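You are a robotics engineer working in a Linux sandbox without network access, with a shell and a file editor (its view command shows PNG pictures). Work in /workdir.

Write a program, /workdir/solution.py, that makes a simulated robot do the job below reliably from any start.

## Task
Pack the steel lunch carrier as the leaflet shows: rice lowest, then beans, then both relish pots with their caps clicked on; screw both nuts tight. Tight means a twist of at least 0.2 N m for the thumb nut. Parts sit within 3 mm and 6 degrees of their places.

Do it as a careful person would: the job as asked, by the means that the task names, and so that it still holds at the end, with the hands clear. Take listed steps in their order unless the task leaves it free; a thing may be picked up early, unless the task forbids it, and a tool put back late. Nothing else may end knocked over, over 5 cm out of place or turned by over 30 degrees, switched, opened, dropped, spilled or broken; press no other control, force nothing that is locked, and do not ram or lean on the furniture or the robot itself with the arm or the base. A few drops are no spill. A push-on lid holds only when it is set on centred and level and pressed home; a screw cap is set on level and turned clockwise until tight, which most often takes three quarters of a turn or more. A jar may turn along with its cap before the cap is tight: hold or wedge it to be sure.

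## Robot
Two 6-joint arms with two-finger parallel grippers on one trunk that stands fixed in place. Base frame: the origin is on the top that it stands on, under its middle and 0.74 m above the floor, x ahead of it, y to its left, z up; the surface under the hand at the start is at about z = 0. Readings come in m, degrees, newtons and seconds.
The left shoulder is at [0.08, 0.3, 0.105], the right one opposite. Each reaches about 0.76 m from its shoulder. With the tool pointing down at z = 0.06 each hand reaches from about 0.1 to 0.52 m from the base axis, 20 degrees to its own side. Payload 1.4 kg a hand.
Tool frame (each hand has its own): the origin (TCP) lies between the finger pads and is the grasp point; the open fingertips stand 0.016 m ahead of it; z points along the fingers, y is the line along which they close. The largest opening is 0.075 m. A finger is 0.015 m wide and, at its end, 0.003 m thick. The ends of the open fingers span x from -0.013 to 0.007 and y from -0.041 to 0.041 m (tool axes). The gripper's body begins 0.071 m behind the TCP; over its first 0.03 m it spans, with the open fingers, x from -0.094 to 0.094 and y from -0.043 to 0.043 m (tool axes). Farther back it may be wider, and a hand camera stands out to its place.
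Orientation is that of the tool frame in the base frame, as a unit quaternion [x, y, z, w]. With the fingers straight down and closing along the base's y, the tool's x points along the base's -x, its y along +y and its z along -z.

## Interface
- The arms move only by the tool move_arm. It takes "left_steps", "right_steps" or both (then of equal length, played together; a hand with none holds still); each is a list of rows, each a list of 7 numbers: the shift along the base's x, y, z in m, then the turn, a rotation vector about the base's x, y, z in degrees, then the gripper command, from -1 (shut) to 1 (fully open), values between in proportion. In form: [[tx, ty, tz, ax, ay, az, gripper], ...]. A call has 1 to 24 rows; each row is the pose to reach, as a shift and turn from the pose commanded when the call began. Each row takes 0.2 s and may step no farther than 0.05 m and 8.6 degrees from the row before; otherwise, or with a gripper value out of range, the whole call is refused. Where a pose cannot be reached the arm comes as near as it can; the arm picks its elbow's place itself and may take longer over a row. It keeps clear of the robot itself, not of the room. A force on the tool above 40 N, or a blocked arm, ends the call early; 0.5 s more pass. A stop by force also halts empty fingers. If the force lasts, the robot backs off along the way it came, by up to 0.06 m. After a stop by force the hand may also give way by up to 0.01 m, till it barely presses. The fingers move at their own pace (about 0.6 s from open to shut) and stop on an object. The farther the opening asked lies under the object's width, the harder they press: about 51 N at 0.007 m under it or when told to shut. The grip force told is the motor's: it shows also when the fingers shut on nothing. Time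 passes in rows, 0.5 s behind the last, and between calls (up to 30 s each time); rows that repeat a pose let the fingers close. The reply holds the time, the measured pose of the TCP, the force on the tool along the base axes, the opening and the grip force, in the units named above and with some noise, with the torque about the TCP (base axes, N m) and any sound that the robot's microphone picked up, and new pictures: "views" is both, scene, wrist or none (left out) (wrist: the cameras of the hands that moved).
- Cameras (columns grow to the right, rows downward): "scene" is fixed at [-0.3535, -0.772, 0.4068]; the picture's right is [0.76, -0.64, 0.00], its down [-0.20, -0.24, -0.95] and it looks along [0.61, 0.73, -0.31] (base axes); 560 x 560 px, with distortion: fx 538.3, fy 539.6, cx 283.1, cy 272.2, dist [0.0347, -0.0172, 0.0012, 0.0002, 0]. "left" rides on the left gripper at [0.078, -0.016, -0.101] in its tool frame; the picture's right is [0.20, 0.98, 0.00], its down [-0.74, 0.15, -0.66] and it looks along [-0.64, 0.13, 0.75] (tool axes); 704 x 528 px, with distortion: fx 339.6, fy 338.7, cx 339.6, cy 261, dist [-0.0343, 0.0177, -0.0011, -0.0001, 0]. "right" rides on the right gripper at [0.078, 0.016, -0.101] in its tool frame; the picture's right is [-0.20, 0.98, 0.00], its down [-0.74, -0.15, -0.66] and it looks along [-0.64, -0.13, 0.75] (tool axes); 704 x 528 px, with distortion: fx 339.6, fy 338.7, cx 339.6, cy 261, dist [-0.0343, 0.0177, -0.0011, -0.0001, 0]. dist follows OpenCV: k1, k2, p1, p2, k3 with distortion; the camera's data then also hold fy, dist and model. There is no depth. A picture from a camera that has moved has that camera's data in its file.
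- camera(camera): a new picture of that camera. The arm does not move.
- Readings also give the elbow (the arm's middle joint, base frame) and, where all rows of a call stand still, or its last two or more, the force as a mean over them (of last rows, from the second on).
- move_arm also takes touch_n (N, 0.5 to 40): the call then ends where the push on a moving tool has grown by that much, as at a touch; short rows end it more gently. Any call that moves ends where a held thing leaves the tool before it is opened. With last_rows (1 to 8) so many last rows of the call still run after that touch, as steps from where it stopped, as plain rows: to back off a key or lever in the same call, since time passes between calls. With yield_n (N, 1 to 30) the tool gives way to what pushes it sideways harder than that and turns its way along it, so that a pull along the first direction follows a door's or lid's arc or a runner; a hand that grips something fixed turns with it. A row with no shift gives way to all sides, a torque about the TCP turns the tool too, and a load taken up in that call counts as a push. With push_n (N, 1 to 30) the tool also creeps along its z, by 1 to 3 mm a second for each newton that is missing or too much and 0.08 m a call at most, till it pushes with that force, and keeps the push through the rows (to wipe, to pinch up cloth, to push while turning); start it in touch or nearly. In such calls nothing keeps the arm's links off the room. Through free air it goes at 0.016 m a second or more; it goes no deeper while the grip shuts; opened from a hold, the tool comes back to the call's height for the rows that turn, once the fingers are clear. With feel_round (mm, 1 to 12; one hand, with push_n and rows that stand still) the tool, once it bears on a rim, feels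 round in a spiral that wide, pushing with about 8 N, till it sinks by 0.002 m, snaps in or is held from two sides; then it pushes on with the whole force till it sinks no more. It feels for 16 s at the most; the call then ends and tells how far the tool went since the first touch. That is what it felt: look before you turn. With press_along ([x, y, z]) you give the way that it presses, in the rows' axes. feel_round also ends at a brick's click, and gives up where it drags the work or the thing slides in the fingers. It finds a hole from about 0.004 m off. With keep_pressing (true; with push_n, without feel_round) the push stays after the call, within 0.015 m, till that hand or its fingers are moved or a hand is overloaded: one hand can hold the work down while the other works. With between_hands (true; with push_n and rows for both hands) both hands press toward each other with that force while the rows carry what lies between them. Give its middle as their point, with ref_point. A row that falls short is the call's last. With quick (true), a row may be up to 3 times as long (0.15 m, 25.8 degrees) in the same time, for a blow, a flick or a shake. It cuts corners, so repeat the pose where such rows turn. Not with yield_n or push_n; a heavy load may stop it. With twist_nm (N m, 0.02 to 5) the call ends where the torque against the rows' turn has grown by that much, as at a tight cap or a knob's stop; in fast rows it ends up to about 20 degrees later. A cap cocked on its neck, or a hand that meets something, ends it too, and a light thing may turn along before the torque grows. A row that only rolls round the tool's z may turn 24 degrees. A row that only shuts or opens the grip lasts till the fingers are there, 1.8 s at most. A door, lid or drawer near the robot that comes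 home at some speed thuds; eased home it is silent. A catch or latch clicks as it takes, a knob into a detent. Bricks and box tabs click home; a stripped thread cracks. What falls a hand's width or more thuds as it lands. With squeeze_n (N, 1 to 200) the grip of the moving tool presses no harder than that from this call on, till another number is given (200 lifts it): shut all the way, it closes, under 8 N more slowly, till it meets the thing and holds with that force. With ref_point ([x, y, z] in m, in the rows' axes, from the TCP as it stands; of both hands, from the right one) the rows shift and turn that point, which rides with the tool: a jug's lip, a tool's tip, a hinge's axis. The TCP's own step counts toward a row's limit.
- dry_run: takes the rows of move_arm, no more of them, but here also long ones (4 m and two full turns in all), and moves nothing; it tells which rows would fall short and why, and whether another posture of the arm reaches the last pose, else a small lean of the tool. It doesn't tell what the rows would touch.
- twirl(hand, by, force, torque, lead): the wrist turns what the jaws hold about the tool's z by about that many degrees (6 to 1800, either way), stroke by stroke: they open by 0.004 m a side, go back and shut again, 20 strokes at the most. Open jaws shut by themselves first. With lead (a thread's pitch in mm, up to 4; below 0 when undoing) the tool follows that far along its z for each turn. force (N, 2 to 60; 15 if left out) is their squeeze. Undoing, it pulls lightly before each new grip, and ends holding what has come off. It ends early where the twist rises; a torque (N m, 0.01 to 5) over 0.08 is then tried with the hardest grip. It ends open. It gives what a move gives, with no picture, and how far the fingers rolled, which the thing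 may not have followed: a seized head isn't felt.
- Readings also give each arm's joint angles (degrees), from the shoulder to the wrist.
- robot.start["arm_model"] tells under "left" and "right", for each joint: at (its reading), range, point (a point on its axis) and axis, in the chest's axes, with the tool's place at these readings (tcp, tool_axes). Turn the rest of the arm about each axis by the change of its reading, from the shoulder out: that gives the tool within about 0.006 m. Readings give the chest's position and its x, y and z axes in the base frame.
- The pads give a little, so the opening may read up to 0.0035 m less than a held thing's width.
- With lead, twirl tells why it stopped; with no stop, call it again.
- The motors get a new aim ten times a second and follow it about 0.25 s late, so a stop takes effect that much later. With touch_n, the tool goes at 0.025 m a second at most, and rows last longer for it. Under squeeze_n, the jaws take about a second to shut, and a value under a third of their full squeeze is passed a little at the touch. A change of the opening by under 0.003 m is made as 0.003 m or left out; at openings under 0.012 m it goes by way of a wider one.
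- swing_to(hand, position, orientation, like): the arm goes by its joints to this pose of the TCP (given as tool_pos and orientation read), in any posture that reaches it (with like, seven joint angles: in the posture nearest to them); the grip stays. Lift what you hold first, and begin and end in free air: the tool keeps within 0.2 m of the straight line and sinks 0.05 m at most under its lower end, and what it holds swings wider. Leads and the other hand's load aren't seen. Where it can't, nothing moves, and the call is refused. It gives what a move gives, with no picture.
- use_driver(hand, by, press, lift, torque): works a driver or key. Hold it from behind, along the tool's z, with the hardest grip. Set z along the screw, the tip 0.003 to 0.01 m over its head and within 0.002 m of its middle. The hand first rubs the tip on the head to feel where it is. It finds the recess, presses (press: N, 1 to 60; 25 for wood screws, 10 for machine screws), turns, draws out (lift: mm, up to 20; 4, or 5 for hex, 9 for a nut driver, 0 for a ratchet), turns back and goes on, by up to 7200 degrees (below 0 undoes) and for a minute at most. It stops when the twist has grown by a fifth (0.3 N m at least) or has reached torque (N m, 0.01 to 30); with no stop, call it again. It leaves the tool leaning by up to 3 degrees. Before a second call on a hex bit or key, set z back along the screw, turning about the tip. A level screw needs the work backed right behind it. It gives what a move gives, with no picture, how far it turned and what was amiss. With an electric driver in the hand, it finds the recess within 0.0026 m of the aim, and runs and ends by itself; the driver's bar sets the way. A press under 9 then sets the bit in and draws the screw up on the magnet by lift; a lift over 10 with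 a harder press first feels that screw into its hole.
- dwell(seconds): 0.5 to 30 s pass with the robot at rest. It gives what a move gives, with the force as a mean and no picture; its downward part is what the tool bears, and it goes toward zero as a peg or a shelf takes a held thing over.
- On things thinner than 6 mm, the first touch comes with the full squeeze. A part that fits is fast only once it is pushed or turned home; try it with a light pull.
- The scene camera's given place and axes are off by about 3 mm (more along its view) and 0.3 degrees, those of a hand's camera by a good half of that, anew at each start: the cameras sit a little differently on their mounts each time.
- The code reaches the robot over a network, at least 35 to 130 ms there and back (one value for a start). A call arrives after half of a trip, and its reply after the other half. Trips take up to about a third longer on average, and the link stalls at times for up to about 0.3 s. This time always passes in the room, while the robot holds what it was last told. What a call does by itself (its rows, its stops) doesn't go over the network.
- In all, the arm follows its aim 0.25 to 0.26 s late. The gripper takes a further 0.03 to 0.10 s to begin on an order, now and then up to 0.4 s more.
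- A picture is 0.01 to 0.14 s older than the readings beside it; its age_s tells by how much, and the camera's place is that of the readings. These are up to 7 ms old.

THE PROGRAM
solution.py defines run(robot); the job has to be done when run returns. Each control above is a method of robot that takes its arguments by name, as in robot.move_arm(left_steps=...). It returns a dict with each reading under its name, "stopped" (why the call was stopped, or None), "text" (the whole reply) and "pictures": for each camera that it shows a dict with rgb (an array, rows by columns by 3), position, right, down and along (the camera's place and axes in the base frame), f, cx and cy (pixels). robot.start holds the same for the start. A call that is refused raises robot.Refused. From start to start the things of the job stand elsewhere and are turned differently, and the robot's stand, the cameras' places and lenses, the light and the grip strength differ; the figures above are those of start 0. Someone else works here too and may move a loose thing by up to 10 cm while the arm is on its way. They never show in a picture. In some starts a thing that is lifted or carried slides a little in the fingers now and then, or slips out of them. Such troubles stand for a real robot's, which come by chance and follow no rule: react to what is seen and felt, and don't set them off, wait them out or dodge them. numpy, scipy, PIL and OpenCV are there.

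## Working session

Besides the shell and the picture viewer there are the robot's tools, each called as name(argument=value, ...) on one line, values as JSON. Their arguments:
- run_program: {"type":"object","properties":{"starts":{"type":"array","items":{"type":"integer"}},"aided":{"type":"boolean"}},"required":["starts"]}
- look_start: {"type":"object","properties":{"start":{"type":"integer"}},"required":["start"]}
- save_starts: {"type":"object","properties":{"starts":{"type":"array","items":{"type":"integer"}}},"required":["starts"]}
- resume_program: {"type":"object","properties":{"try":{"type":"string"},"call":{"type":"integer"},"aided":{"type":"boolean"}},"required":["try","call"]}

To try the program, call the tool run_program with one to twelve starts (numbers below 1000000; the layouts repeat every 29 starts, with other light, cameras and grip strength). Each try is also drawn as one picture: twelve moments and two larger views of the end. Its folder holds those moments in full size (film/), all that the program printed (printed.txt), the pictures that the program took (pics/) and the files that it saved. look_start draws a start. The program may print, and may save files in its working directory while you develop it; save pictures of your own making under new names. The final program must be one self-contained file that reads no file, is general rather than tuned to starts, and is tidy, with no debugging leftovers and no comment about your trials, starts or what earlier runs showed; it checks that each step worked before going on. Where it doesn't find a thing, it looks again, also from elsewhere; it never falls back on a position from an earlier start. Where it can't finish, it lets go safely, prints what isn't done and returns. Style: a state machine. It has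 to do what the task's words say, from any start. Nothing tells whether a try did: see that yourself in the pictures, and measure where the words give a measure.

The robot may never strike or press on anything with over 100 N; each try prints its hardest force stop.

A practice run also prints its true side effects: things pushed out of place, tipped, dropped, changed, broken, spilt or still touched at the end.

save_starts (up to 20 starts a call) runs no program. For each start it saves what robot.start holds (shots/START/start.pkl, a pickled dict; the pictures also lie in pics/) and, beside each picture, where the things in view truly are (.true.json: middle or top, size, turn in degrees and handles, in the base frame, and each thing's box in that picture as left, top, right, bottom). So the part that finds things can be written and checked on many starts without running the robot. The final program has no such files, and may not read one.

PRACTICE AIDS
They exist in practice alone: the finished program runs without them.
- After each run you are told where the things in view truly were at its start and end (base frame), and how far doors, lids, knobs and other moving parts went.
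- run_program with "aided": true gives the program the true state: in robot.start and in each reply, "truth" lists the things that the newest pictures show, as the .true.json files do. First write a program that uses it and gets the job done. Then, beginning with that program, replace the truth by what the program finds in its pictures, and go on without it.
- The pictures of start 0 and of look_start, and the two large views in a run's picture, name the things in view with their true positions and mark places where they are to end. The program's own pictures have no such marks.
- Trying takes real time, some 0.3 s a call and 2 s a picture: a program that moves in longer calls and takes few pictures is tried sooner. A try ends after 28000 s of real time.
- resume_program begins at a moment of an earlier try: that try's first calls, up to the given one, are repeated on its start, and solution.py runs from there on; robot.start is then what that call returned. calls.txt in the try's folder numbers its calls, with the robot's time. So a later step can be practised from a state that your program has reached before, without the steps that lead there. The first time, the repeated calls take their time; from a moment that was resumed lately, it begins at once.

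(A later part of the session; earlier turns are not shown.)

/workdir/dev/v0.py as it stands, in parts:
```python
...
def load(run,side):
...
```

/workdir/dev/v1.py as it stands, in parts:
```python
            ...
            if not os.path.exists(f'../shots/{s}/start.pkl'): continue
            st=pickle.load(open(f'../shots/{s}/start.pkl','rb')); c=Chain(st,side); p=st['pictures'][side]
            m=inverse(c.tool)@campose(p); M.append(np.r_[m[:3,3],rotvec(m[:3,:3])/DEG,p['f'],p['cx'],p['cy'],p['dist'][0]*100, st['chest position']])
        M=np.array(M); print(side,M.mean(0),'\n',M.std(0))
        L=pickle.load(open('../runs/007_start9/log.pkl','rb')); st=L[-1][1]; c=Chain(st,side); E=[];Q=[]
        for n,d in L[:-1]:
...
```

View /tmp/a.png

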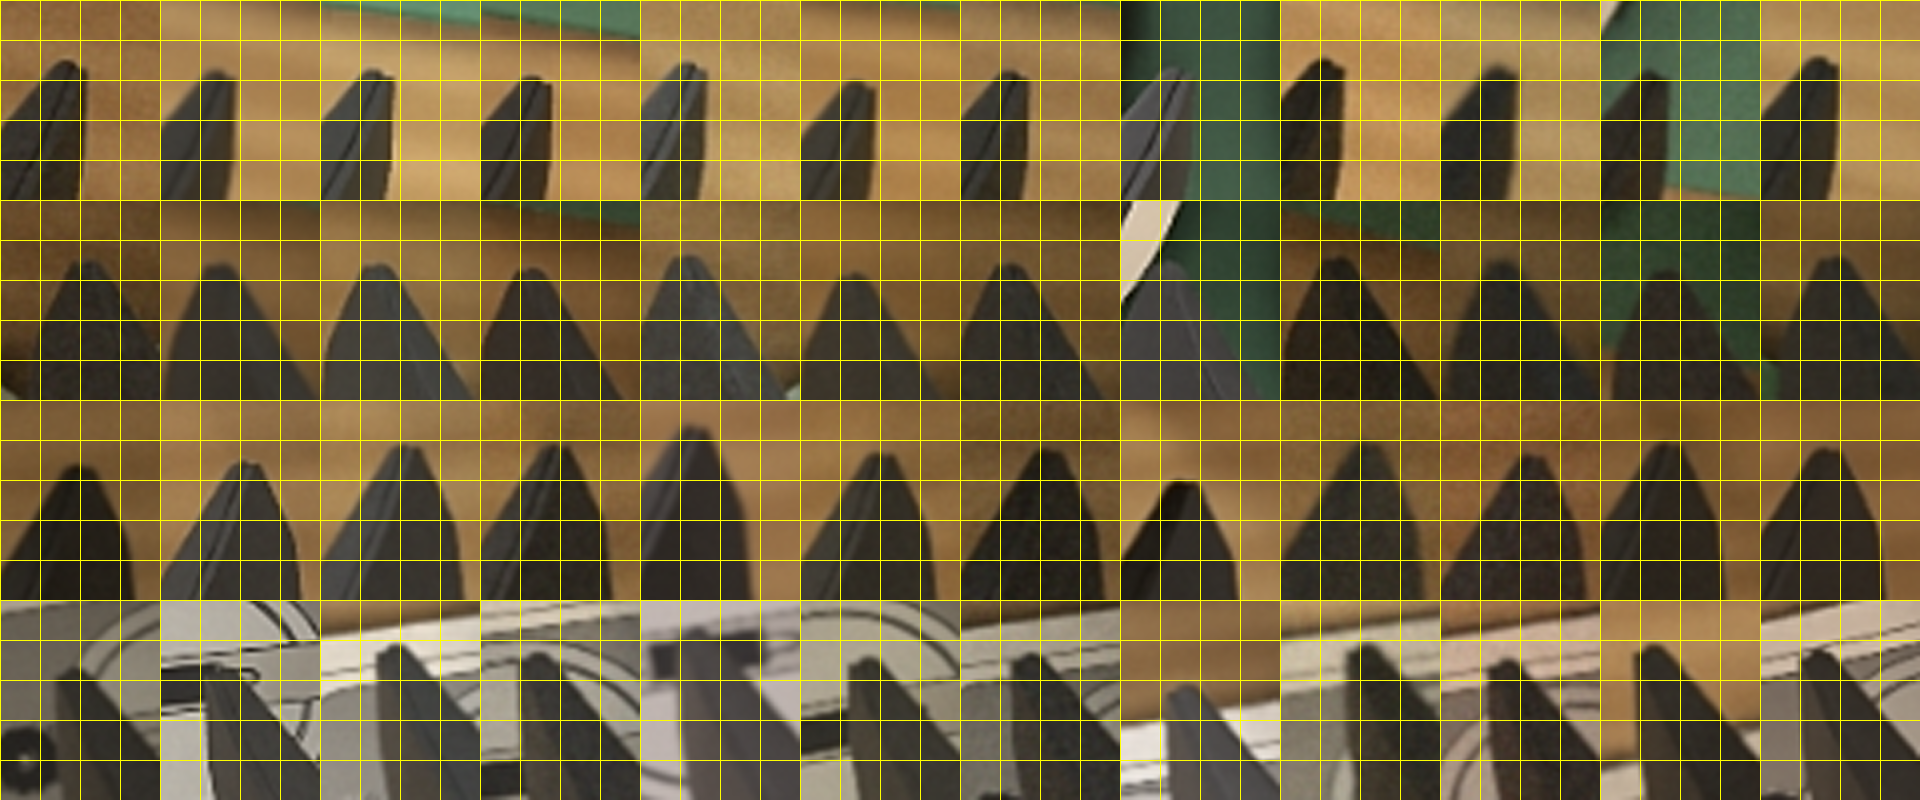

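```bash
cd /workdir/dev; cat > /tmp/t.py <<'E'
import sys; sys.path.insert(0,'.')
from v1 import *
L=pickle.load(open('../runs/007_start9/log.pkl','rb'))
ims=[]
for i in (0,2,3,5):
    d=L[i][1]; a=d['pictures']['left']['rgb'][170:528,40:640,::-1]; a=(255*np.clip(a/170.,0,1)**.55).astype(np.uint8)
    a=cv2.resize(a,None,fx=1.7,fy=1.7,interpolation=cv2.INTER_CUBIC)
    for u in range(50,640,50): cv2.putText(a,str(u),(int((u-40)*1.7)-12,12),0,.4,(0,0,255)); a[14:20,int((u-40)*1.7)]=(0,0,255)
    for v in range(200,528,50): cv2.putText(a,str(v),(8,int((v-170)*1.7)+4),0,.4,(0,0,255)); a[int((v-170)*1.7),:6]=(0,0,255)
    print(d['left_width']); ims.append(a)
cv2.imwrite('/tmp/a.png',np.vstack([np.hstack(ims[:2]),np.hstack(ims[2:])]))
E
python3 /tmp/t.py
```

```text
0.075
0.038
0.019
0.0
```

View /tmp/a.png

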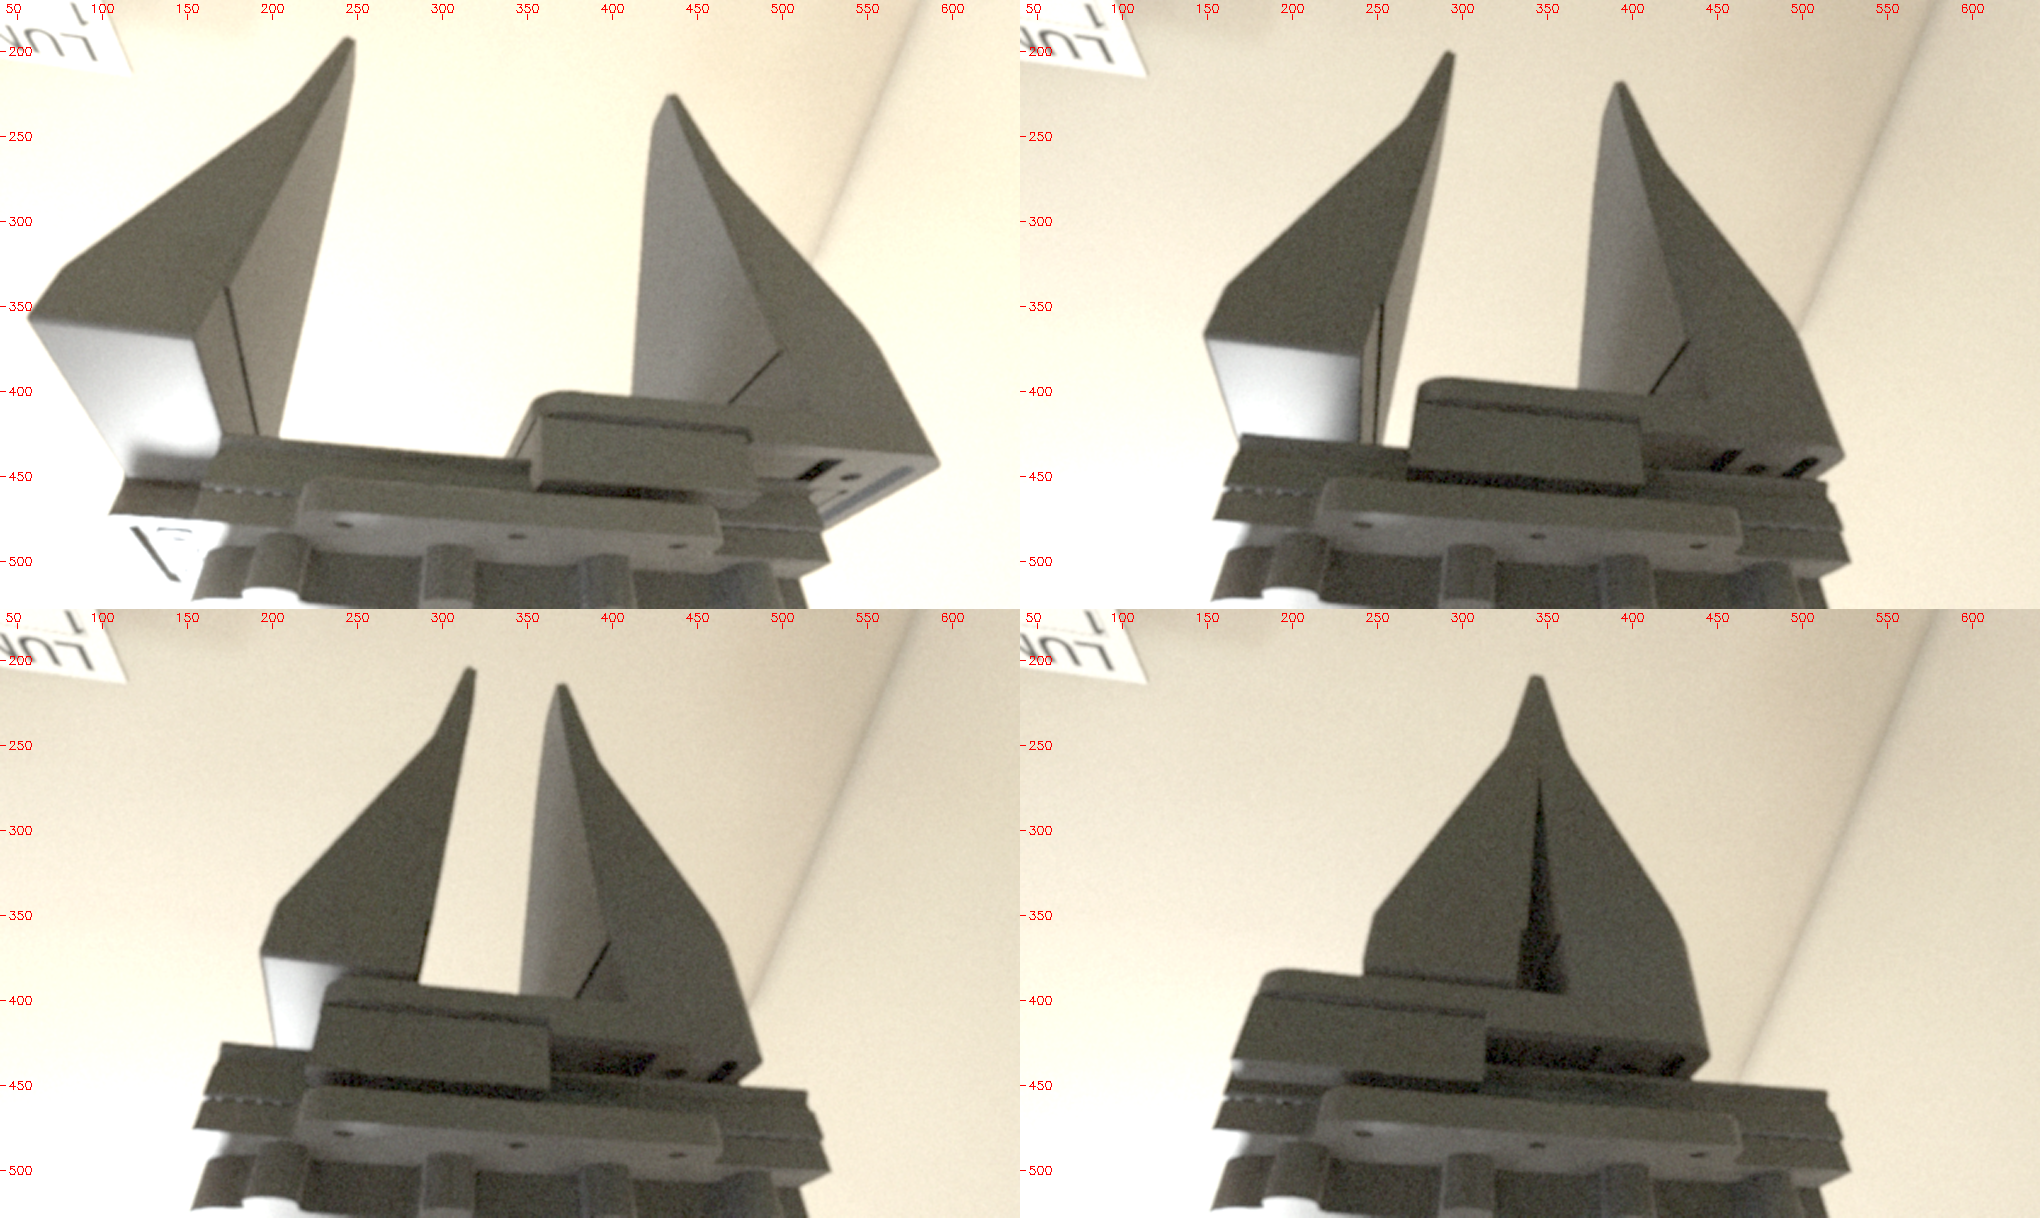

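```bash
cd /workdir; ls; ls dev dev/src runs; cat dev/src/a_geometry.py
```

```text
dev
pics
runs
shots
solution.py
start0
dev:
ba1.py
ba2.py
em.py
kin.py
lib0.py
mont.py
poses_006_start1.pkl
poses_006_start9.pkl
sfm.py
src
v0.py
v1.py

dev/src:
a_geometry.py

runs:
002_start1
004_start0
005_start9
006_start1
006_start9
007_start9
import itertools
from dataclasses import dataclass, field

import cv2
import numpy as np

DEG = np.pi / 180
X, Y, Z = np.eye(3)


# ---------------------------------------------------------------- rigid motions

def vec(*values):
    return np.array(values, float)


def norm(v):
    return np.linalg.norm(v, axis=-1)


def unit(v):
    return v / (norm(v)[..., None] + 1e-12)


def wrap(angle, period=360.0):
    return (angle + period / 2) % period - period / 2


def rotation(rotvec):
    return cv2.Rodrigues(np.asarray(rotvec, float))[0]


def rotvec(matrix):
    skew = vec(matrix[2, 1] - matrix[1, 2], matrix[0, 2] - matrix[2, 0], matrix[1, 0] - matrix[0, 1]) / 2
    angle = np.arctan2(norm(skew), (np.trace(matrix) - 1) / 2)
    return unit(skew) * angle if angle < 3 else cv2.Rodrigues(np.ascontiguousarray(matrix))[0].ravel()


def pose(position=(0, 0, 0), axes=np.eye(3)):
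    T = np.eye(4)
    T[:3, :3], T[:3, 3] = axes, position
    return T


def tidy_pose(position, axes):
    u, _, vt = np.linalg.svd(np.array(axes, float))
    return pose(position, u @ vt)


def upright(position, yaw=0.0):
    return pose(position, rotation(Z * yaw * DEG))


def inverse(T):
    return pose(-T[:3, 3] @ T[:3, :3], T[:3, :3].T)


def place(T, points):
    return np.asarray(points) @ T[:3, :3].T + T[:3, 3]


def shifted(T, shift):
    return pose(T[:3, 3] + shift, T[:3, :3])


def raised(T, height):
    return shifted(T, Z * height)


def nudged(T, twist):
    """T shifted by twist[:3] and turned about its own origin by twist[3:], along the outer axes."""
    return pose(T[:3, 3] + twist[:3], rotation(twist[3:]) @ T[:3, :3])


def between(A, B):
    """The twist that nudges A onto B."""
    return np.r_[B[:3, 3] - A[:3, 3], rotvec(B[:3, :3] @ A[:3, :3].T)]


def turned_about(point, rotvec_):
    R = rotation(rotvec_)
    return pose(point - R @ point, R)


def yaw_of(T):
    return np.arctan2(T[1, 0], T[0, 0]) / DEG


def tilt_of(T):
    return np.arccos(np.clip(T[2, 2], -1, 1)) / DEG


def heading(v):
    return np.arctan2(v[1], v[0]) / DEG


def hand_pose(position, yaw=0.0, pitch=0.0):
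    """Fingers down, the camera looking toward yaw; pitch swings the fingers that way too."""
    return pose(position, rotation(Z * yaw * DEG) @ rotation(Y * (180 - pitch) * DEG))


# ---------------------------------------------------------------- arm kinematics

class Chain:
    """One arm's joints, and the calibration that turns motor readings into true poses.

    The calibration holds six joint offsets, a shift and a turn of the arm's foot,
    and a shift and a turn of the camera on its mount.
    """

    SPREAD = np.r_[vec(1, 1, 1, 4, 4, 4) * DEG, 15, 15, 15, vec(.3, .3, .3) * DEG, 2, 2, 2, vec(.25, .25, .25) * DEG]

    def __init__(self, start, side):
        model = start["arm_model"][side]
        self.real = [i for i, (low, high) in enumerate(model["range"]) if high > low]
        chest = vec(*start["chest position"])
        self.at = np.array(model["at"])[self.real] * DEG
        self.low, self.high = np.array(model["range"])[self.real].T * DEG
        self.points = (np.array(model["point"])[self.real] + chest) * 1000
        self.axes = unit(np.array(model["axis"])[self.real])
        self.tool = tidy_pose((chest + model["tcp"]) * 1000, np.transpose(model["tool_axes"]))
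        self.foot = self.points[0] * vec(1, 1, 0)
        self.calibration = np.zeros(18)

    def forward(self, q, true=True):
        """The tool's pose, with the joints' axes and a point on each."""
        T = np.eye(4)
        if true:
            q = q + self.calibration[:6]
            T = shifted(turned_about(self.foot, self.calibration[9:12]), self.calibration[6:9])
        axes, points = self.axes.copy(), self.points.copy()
        for i in range(6):
            axes[i], points[i] = T[:3, :3] @ axes[i], place(T, points[i])
            T = T @ turned_about(self.points[i], self.axes[i] * (q[i] - self.at[i]))
        return T @ self.tool, axes, points

    def tool_pose(self, q, true=True):
        return self.forward(q, true)[0]

    @staticmethod
    def jacobian(point, axes, points):
        return np.r_[np.cross(axes, point - points).T, axes.T]

    def solve(self, goal, q, true=True):
        """Joint angles for a tool pose, heedless of the limits; None where it is out of reach."""
        weight = vec(1, 1, 1, 200, 200, 200)
        for _ in range(30):
            T, axes, points = self.forward(q, true)
            error = between(T, goal) * weight
            if norm(error) < 0.01:
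                return q
            J = self.jacobian(T[:3, 3], axes, points) * weight[:, None]
            step = np.linalg.solve(J.T @ J + np.eye(6), J.T @ error)
            q = q + step / max(1, np.abs(step).max() / 0.5)
        return None

    def margin(self, q):
        """Degrees left to the nearest joint limit."""
        return -np.inf if q is None else min((q - self.low).min(), (self.high - q).min()) / DEG

    def camera_pose(self, q, mount):
        return self.tool_pose(q) @ nudged(mount, self.calibration[12:])

    def camera_jacobian(self, q, mount):
        """How the calibration nudges the camera."""
        T, axes, points = self.forward(q)
        eye = place(T, mount[:3, 3])
        J = np.zeros((6, 18))
        J[:, :6] = self.jacobian(eye, axes, points)
        J[:3, 6:9] = np.eye(3)
        J[:, 9:12] = self.jacobian(eye, np.eye(3), self.foot)
        J[:3, 12:15] = J[3:, 15:] = T[:3, :3]
        return J
```

```bash
cd /workdir; cat dev/lib0.py; cat dev/v1.py; cat dev/v0.py; cat dev/mont.py; cat solution.py | tail -60
```

```text
import numpy as np, pickle, os, time
from scipy.spatial.transform import Rotation as Rot
def rv(v): return Rot.from_rotvec(v).as_matrix()
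DOWN=np.diag([-1.,1,-1])
def ori(yaw=0,pitch=0,roll=0):
    return rv([0,0,np.radians(yaw)])@rv([0,-np.radians(pitch),0])@DOWN@rv([0,0,np.radians(roll)])
np.set_printoptions(precision=4,suppress=True,linewidth=200)
LOG=[]
FH=open('log.txt','w')
def say(*a): print(*a,file=FH,flush=True)
class Arm:
    def __init__(s,robot,side):
        s.r=robot; s.side=side; s.read(robot.start); s.cp,s.cR=s.p.copy(),s.R.copy(); s.g=1.0
    def read(s,d):
        s.d=d; s.p=np.array(d[s.side+'_tool_pos']); s.R=Rot.from_quat(d[s.side+'_orientation']).as_matrix()
    def go(s,p,R,g=None,step=.03,turn=7,hold=0,**kw):
        p=np.array(p,float)
        if g is not None: s.g=g
        while True:
            dp=p-s.cp; w=np.degrees(Rot.from_matrix(R@s.cR.T).as_rotvec())
            n=int(max(1,np.ceil(np.linalg.norm(dp)/step),np.ceil(np.linalg.norm(w)/turn)))
            m=min(n,24-hold)
            rows=[[*(dp*i/n),*(w*i/n),s.g] for i in range(1,m+1)]
            if m==n: rows+=[rows[-1]]*hold
            d=s.r.move_arm(**{s.side+'_steps':[[float(x) for x in r] for r in rows]},**kw)
            s.cp=s.cp+dp*m/n; s.cR=rv(np.radians(w*m/n))@s.cR; s.read(d)
            short=[v for k,v in d.items() if 'out of reach' in k]
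            if short or d['stopped']: s.cp,s.cR=s.p.copy(),s.R.copy(); print(s.side,p,short,d['stopped'])
            say(s.side,'t',d['time_s'],'cmd',s.cp,'err mm',(s.p-s.cp)*1e3,'deg',np.degrees(Rot.from_matrix(s.R@s.cR.T).as_rotvec()).round(1),'q',d[s.side+'_joint angles'],'F',d[s.side+'_contact_force'],'w',d[s.side+'_width'],d['stopped'])
            if m==n or d['stopped'] or short: return d
    def shot(s,name,cam=None):
        d=s.r.camera(camera=cam or s.side)
        LOG.append((name,d)); return d
def dump():
    pickle.dump(LOG,open('log.pkl','wb'))
# offline helpers for measuring the parts
exec(open('/workdir/dev/src/a_geometry.py').read())
import pickle
np.set_printoptions(precision=2,suppress=True,linewidth=200)
def quat_pose(d,side):
    from scipy.spatial.transform import Rotation as Rot
    return pose(np.array(d[side+'_tool_pos'])*1000,Rot.from_quat(d[side+'_orientation']).as_matrix())
def campose(p): return tidy_pose(np.array(p['position'])*1000,np.array([p['right'],p['down'],p['along']]).T)
if __name__=='__main__':
    import os
    for side in ('left','right'):
        M=[]
        for s in sorted(os.listdir('../shots')):
            if not os.path.exists(f'../shots/{s}/start.pkl'): continue
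            st=pickle.load(open(f'../shots/{s}/start.pkl','rb')); c=Chain(st,side); p=st['pictures'][side]
            m=inverse(c.tool)@campose(p); M.append(np.r_[m[:3,3],rotvec(m[:3,:3])/DEG,p['f'],p['cx'],p['cy'],p['dist'][0]*100, st['chest position']])
        M=np.array(M); print(side,M.mean(0),'\n',M.std(0))
        L=pickle.load(open('../runs/007_start9/log.pkl','rb')); st=L[-1][1]; c=Chain(st,side); E=[];Q=[]
        for n,d in L[:-1]:
            if side in d['pictures']:
                T=quat_pose(d,side); m=inverse(T)@campose(d['pictures'][side]); E.append(np.r_[m[:3,3],rotvec(m[:3,:3])/DEG])
                q=np.array(d[side+'_joint angles'])[c.real]*DEG; Q.append((c.solve(T,q,False)-q)/DEG)
        print(np.mean(E,0),np.std(E,0),np.mean(Q,0),np.std(Q,0))
import numpy as np, cv2, pickle
from scipy.spatial.transform import Rotation as Rot
from scipy.optimize import least_squares
np.set_printoptions(precision=4,suppress=True,linewidth=200)
def rv(v): return cv2.Rodrigues(np.asarray(v,float))[0]
def lg(R): return Rot.from_matrix(R).as_rotvec()
class View:
    def __init__(s,pic):
        s.rgb=pic['rgb']; s.f=np.array([pic['f'],pic['fy']]); s.c=np.array([pic['cx'],pic['cy']]); s.dist=np.array(pic['dist'])
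        s.R0=Rot.from_matrix(np.array([pic['right'],pic['down'],pic['along']]).T).as_matrix(); s.p0=np.array(pic['position'])
        s.R,s.p=s.R0.copy(),s.p0.copy()
        s.img=cv2.GaussianBlur(np.sqrt(s.rgb.astype(np.float32)/255),(0,0),.7)
        s.mask=None
    def proj(s,P,R=None,p=None):
        C=(np.asarray(P)-(s.p if p is None else p))@(s.R if R is None else R)
        z=np.maximum(C[...,2],1e-3); x=C[...,0]/z; y=C[...,1]/z
        r2=np.minimum(x*x+y*y,4); k1,k2,p1,p2,k3=s.dist; g=1+r2*(k1+r2*k2)
        return np.stack([x*g+2*p1*x*y+p2*(r2+2*x*x),y*g+p1*(r2+2*y*y)+2*p2*x*y],-1)*s.f+s.c
    def ray(s,uv):
        K=np.array([[s.f[0],0,s.c[0]],[0,s.f[1],s.c[1]],[0,0,1]])
        n=cv2.undistortPoints(np.array(uv,float).reshape(-1,1,2),K,s.dist).reshape(-1,2)
        d=np.c_[n,np.ones(len(n))]@s.R.T; return d/np.linalg.norm(d,axis=1)[:,None]
    def hit(s,uv,z):
        d=s.ray(uv); return s.p+d*((z-s.p[2])/d[:,2])[:,None]
    def ok(s,uv,m=3):
        h,w=s.rgb.shape[:2]; o=(uv[...,0]>m)&(uv[...,0]<w-1-m)&(uv[...,1]>m)&(uv[...,1]<h-1-m)
        if s.mask is not None:
            o&=s.mask[np.clip(uv[...,1],0,h-1).astype(int),np.clip(uv[...,0],0,w-1).astype(int)]==0
        return o
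    def prof(s,uv,n,half,st=.5):
        t=np.arange(-half-1,half+1.01,st); tg=n[:,::-1]*[1,-1]
        a=0
        for k in (-1.5,0,1.5):
            q=(uv[:,None]+n[:,None]*t[None,:,None]+k*tg[:,None]).astype(np.float32)
            a=a+cv2.remap(s.img,q[...,0],q[...,1],cv2.INTER_LINEAR,borderMode=cv2.BORDER_REPLICATE)
        a/=3; k=int(1/st)
        return t[k:-k],(a[:,2*k:]-a[:,:-2*k])/2
def circ(c,r,n=60):
    a=np.arange(n)*2*np.pi/n; u=np.c_[np.cos(a),np.sin(a),0*a]
    return np.array(c)+r*u, np.c_[-u[:,1],u[:,0],0*a]
def normals(v,P,T):
    uv=v.proj(P); t=v.proj(P+T*1e-4)-uv; t/=np.linalg.norm(t,axis=1)[:,None]+1e-12
    return uv,t[:,::-1]*[1,-1]
def edges(v,P,T,half):
    uv,n=normals(v,P,T); t,g=v.prof(uv,n,half); m=np.linalg.norm(g,axis=2)
    sc=m*np.exp(-.5*(t/half)**2); k=np.clip(sc.argmax(1),1,len(t)-2); i=np.arange(len(P))
    a,b,c=m[i,k-1],m[i,k],m[i,k+1]; den=a-2*b+c
    off=t[k]+.5*np.clip(.5*(a-c)/np.where(den<-1e-9,den,-1e-9),-1,1)
    good=v.ok(uv)&(b>.015)&(k>1)&(k<len(t)-2)
    return uv+n*off[:,None],n,good
def draw(v,Ps,sc=2,col=(0,0,255),im=None):
    if im is None: im=cv2.resize(v.rgb[:,:,::-1],None,fx=sc,fy=sc,interpolation=cv2.INTER_CUBIC)
    for u in v.proj(Ps):
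        if abs(u).max()<2000: cv2.circle(im,tuple(((u+.5)*sc*16-8).astype(int)),16,col,-1,cv2.LINE_AA,4)
    return im
def fmask(views):
    g=np.max([v.rgb.astype(float).mean(2)/np.percentile(v.rgb,90) for v in views],0)
    m=(np.percentile([v.rgb.astype(float).mean(2) for v in views],85,axis=0)<75).astype(np.uint8); m[:170]=0
    return cv2.dilate(m,np.ones((11,11),np.uint8))
def load(run,side):
    L=pickle.load(open(f'../runs/{run}/log.pkl','rb')); V=[]
    for n,d in L:
        if n!='start' and side in d['pictures']:
            v=View(d['pictures'][side]); v.d=d; V.append(v)
    m=fmask(V)
    for v in V: v.mask=m
    return V,L[-1][1]
import sys,cv2,numpy as np,os
# mont.py out cols scale [rot] files...
out,cols,sc=sys.argv[1],int(sys.argv[2]),float(sys.argv[3]); fs=sys.argv[4:]
rot=fs[0]=='rot'; fs=fs[rot:]
ims=[]
for f in fs:
    im=cv2.imread(f)
    if rot: im=im[::-1,::-1].copy()
    im=cv2.resize(im,None,fx=sc,fy=sc,interpolation=cv2.INTER_CUBIC if sc>1 else cv2.INTER_AREA)
    cv2.putText(im,os.path.basename(f)[:-4],(4,16),0,.55,(0,255,255),1,cv2.LINE_AA); ims.append(im)
H=max(i.shape[0] for i in ims);W=max(i.shape[1] for i in ims)
ims=[cv2.copyMakeBorder(i,0,H-i.shape[0],0,W-i.shape[1],0) for i in ims]
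while len(ims)%cols: ims.append(np.zeros_like(ims[0]))
cv2.imwrite(out,np.vstack([np.hstack(ims[i:i+cols]) for i in range(0,len(ims),cols)]))
import numpy as np, pickle, os, time
from scipy.spatial.transform import Rotation as Rot
def rv(v): return Rot.from_rotvec(v).as_matrix()
DOWN=np.diag([-1.,1,-1])
def ori(yaw=0,pitch=0,roll=0):
    return rv([0,0,np.radians(yaw)])@rv([0,-np.radians(pitch),0])@DOWN@rv([0,0,np.radians(roll)])
np.set_printoptions(precision=4,suppress=True,linewidth=200)
LOG=[]
FH=open('log.txt','w')
def say(*a): print(*a,file=FH,flush=True)
class Arm:
    def __init__(s,robot,side):
        s.r=robot; s.side=side; s.read(robot.start); s.cp,s.cR=s.p.copy(),s.R.copy(); s.g=1.0
    def read(s,d):
        s.d=d; s.p=np.array(d[s.side+'_tool_pos']); s.R=Rot.from_quat(d[s.side+'_orientation']).as_matrix()
    def go(s,p,R,g=None,step=.03,turn=7,hold=0,**kw):
        p=np.array(p,float)
        if g is not None: s.g=g
        while True:
            dp=p-s.cp; w=np.degrees(Rot.from_matrix(R@s.cR.T).as_rotvec())
            n=int(max(1,np.ceil(np.linalg.norm(dp)/step),np.ceil(np.linalg.norm(w)/turn)))
            m=min(n,24-hold)
            rows=[[*(dp*i/n),*(w*i/n),s.g] for i in range(1,m+1)]
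            if m==n: rows+=[rows[-1]]*hold
            d=s.r.move_arm(**{s.side+'_steps':[[float(x) for x in r] for r in rows]},**kw)
            s.cp=s.cp+dp*m/n; s.cR=rv(np.radians(w*m/n))@s.cR; s.read(d)
            short=[v for k,v in d.items() if 'out of reach' in k]
            if short or d['stopped']: s.cp,s.cR=s.p.copy(),s.R.copy(); print(s.side,p,short,d['stopped'])
            say(s.side,'t',d['time_s'],'cmd',s.cp,'err mm',(s.p-s.cp)*1e3,'deg',np.degrees(Rot.from_matrix(s.R@s.cR.T).as_rotvec()).round(1),'q',d[s.side+'_joint angles'],'F',d[s.side+'_contact_force'],'w',d[s.side+'_width'],d['stopped'])
            if m==n or d['stopped'] or short: return d
    def shot(s,name,cam=None):
        d=s.r.camera(camera=cam or s.side)
        LOG.append((name,d)); return d
def dump():
    pickle.dump(LOG,open('log.pkl','wb'))
def run(robot):
    L,R=Arm(robot,'left'),Arm(robot,'right')
    def sh(A,p,o,n,g=None):
        A.go(p,ori(*o),hold=2 if g is None else 5,g=g); d=A.shot(n); d.update({k:v for k,v in A.d.items() if k not in d})
    p=np.array([.33,.3,.12]); o=ori(0,5)
    L.go(p,o)
    for i in range(6):
        L.read(robot.dwell(seconds=.5)); say('dwell',(L.p-p)*1e3,L.d['left_contact_force'])
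    for ax in range(3):
        for s in (1,1,1,-1,-1,-1):
            p=p.copy(); p[ax]+=s*.0005; L.go(p,o,hold=2)
    for g in (1,.5,0,-.5,-.85,-1,1): sh(L,[.4,.3,.2],(0,70),'F',g)
    R.go([.36,-.25,.2],ori(0,20))
    for g in (1,.5,0,-.5,-.85,-1,1): sh(R,[.4,-.25,.26],(0,75),'F',g)
    R.go([.33,-.25,.2],ori(0,20))
    for p,o in [([.24,-.26,.16],(0,5)),([.2,-.28,.14],(0,0)),([.18,-.26,.08],(0,0)),([.22,-.26,.06],(0,0)),([.2,-.36,.07],(0,0)),([.21,-.38,.06],(-20,-10)),([.22,-.36,.06],(-70,0)),([.2,-.3,.06],(-70,0)),([.2,-.26,.07],(60,0)),([.24,-.26,.07],(0,20)),
       ([.27,-.26,.09],(0,0)),([.28,-.25,.085],(70,0)),([.23,-.3,.11],(0,10)),([.265,-.37,.10],(-10,35)),([.24,-.3,.15],(0,10)),([.28,-.3,.2],(-50,25)),([.33,-.36,.2],(-20,20)),([.24,-.26,.2],(30,15)),
       ([.2,-.2,.2],(60,12)),([.23,-.15,.2],(60,12)),([.24,-.08,.2],(70,15)),([.2,-.08,.2],(20,20)),([.3,-.08,.2],(60,25)),([.27,-.14,.2],(80,40)),([.27,-.12,.2],(40,50)),([.3,-.1,.2],(30,20)),([.15,-.15,.2],(40,15)),([.15,-.12,.12],(20,0)),([.15,-.1,.06],(10,0)),([.15,-.15,.2],(40,15))]:
        sh(R,p,o,'R')
    L.go([.3,.25,.2],ori(-30,20))
    R.go([.25,-.25,.2],ori(20,15))
    for p,o in [([.25,.15,.14],(-60,5)),([.25,.07,.12],(-80,5)),([.25,.06,.2],(-80,20)),([.34,.04,.12],(-100,10)),([.34,-.02,.08],(-100,25)),([.34,.06,.12],(-80,10)),([.18,.08,.1],(-50,0)),([.17,.03,.07],(-40,0))]:
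        sh(L,p,o,'L')
    LOG.append(('start',robot.start))
    dump()
```

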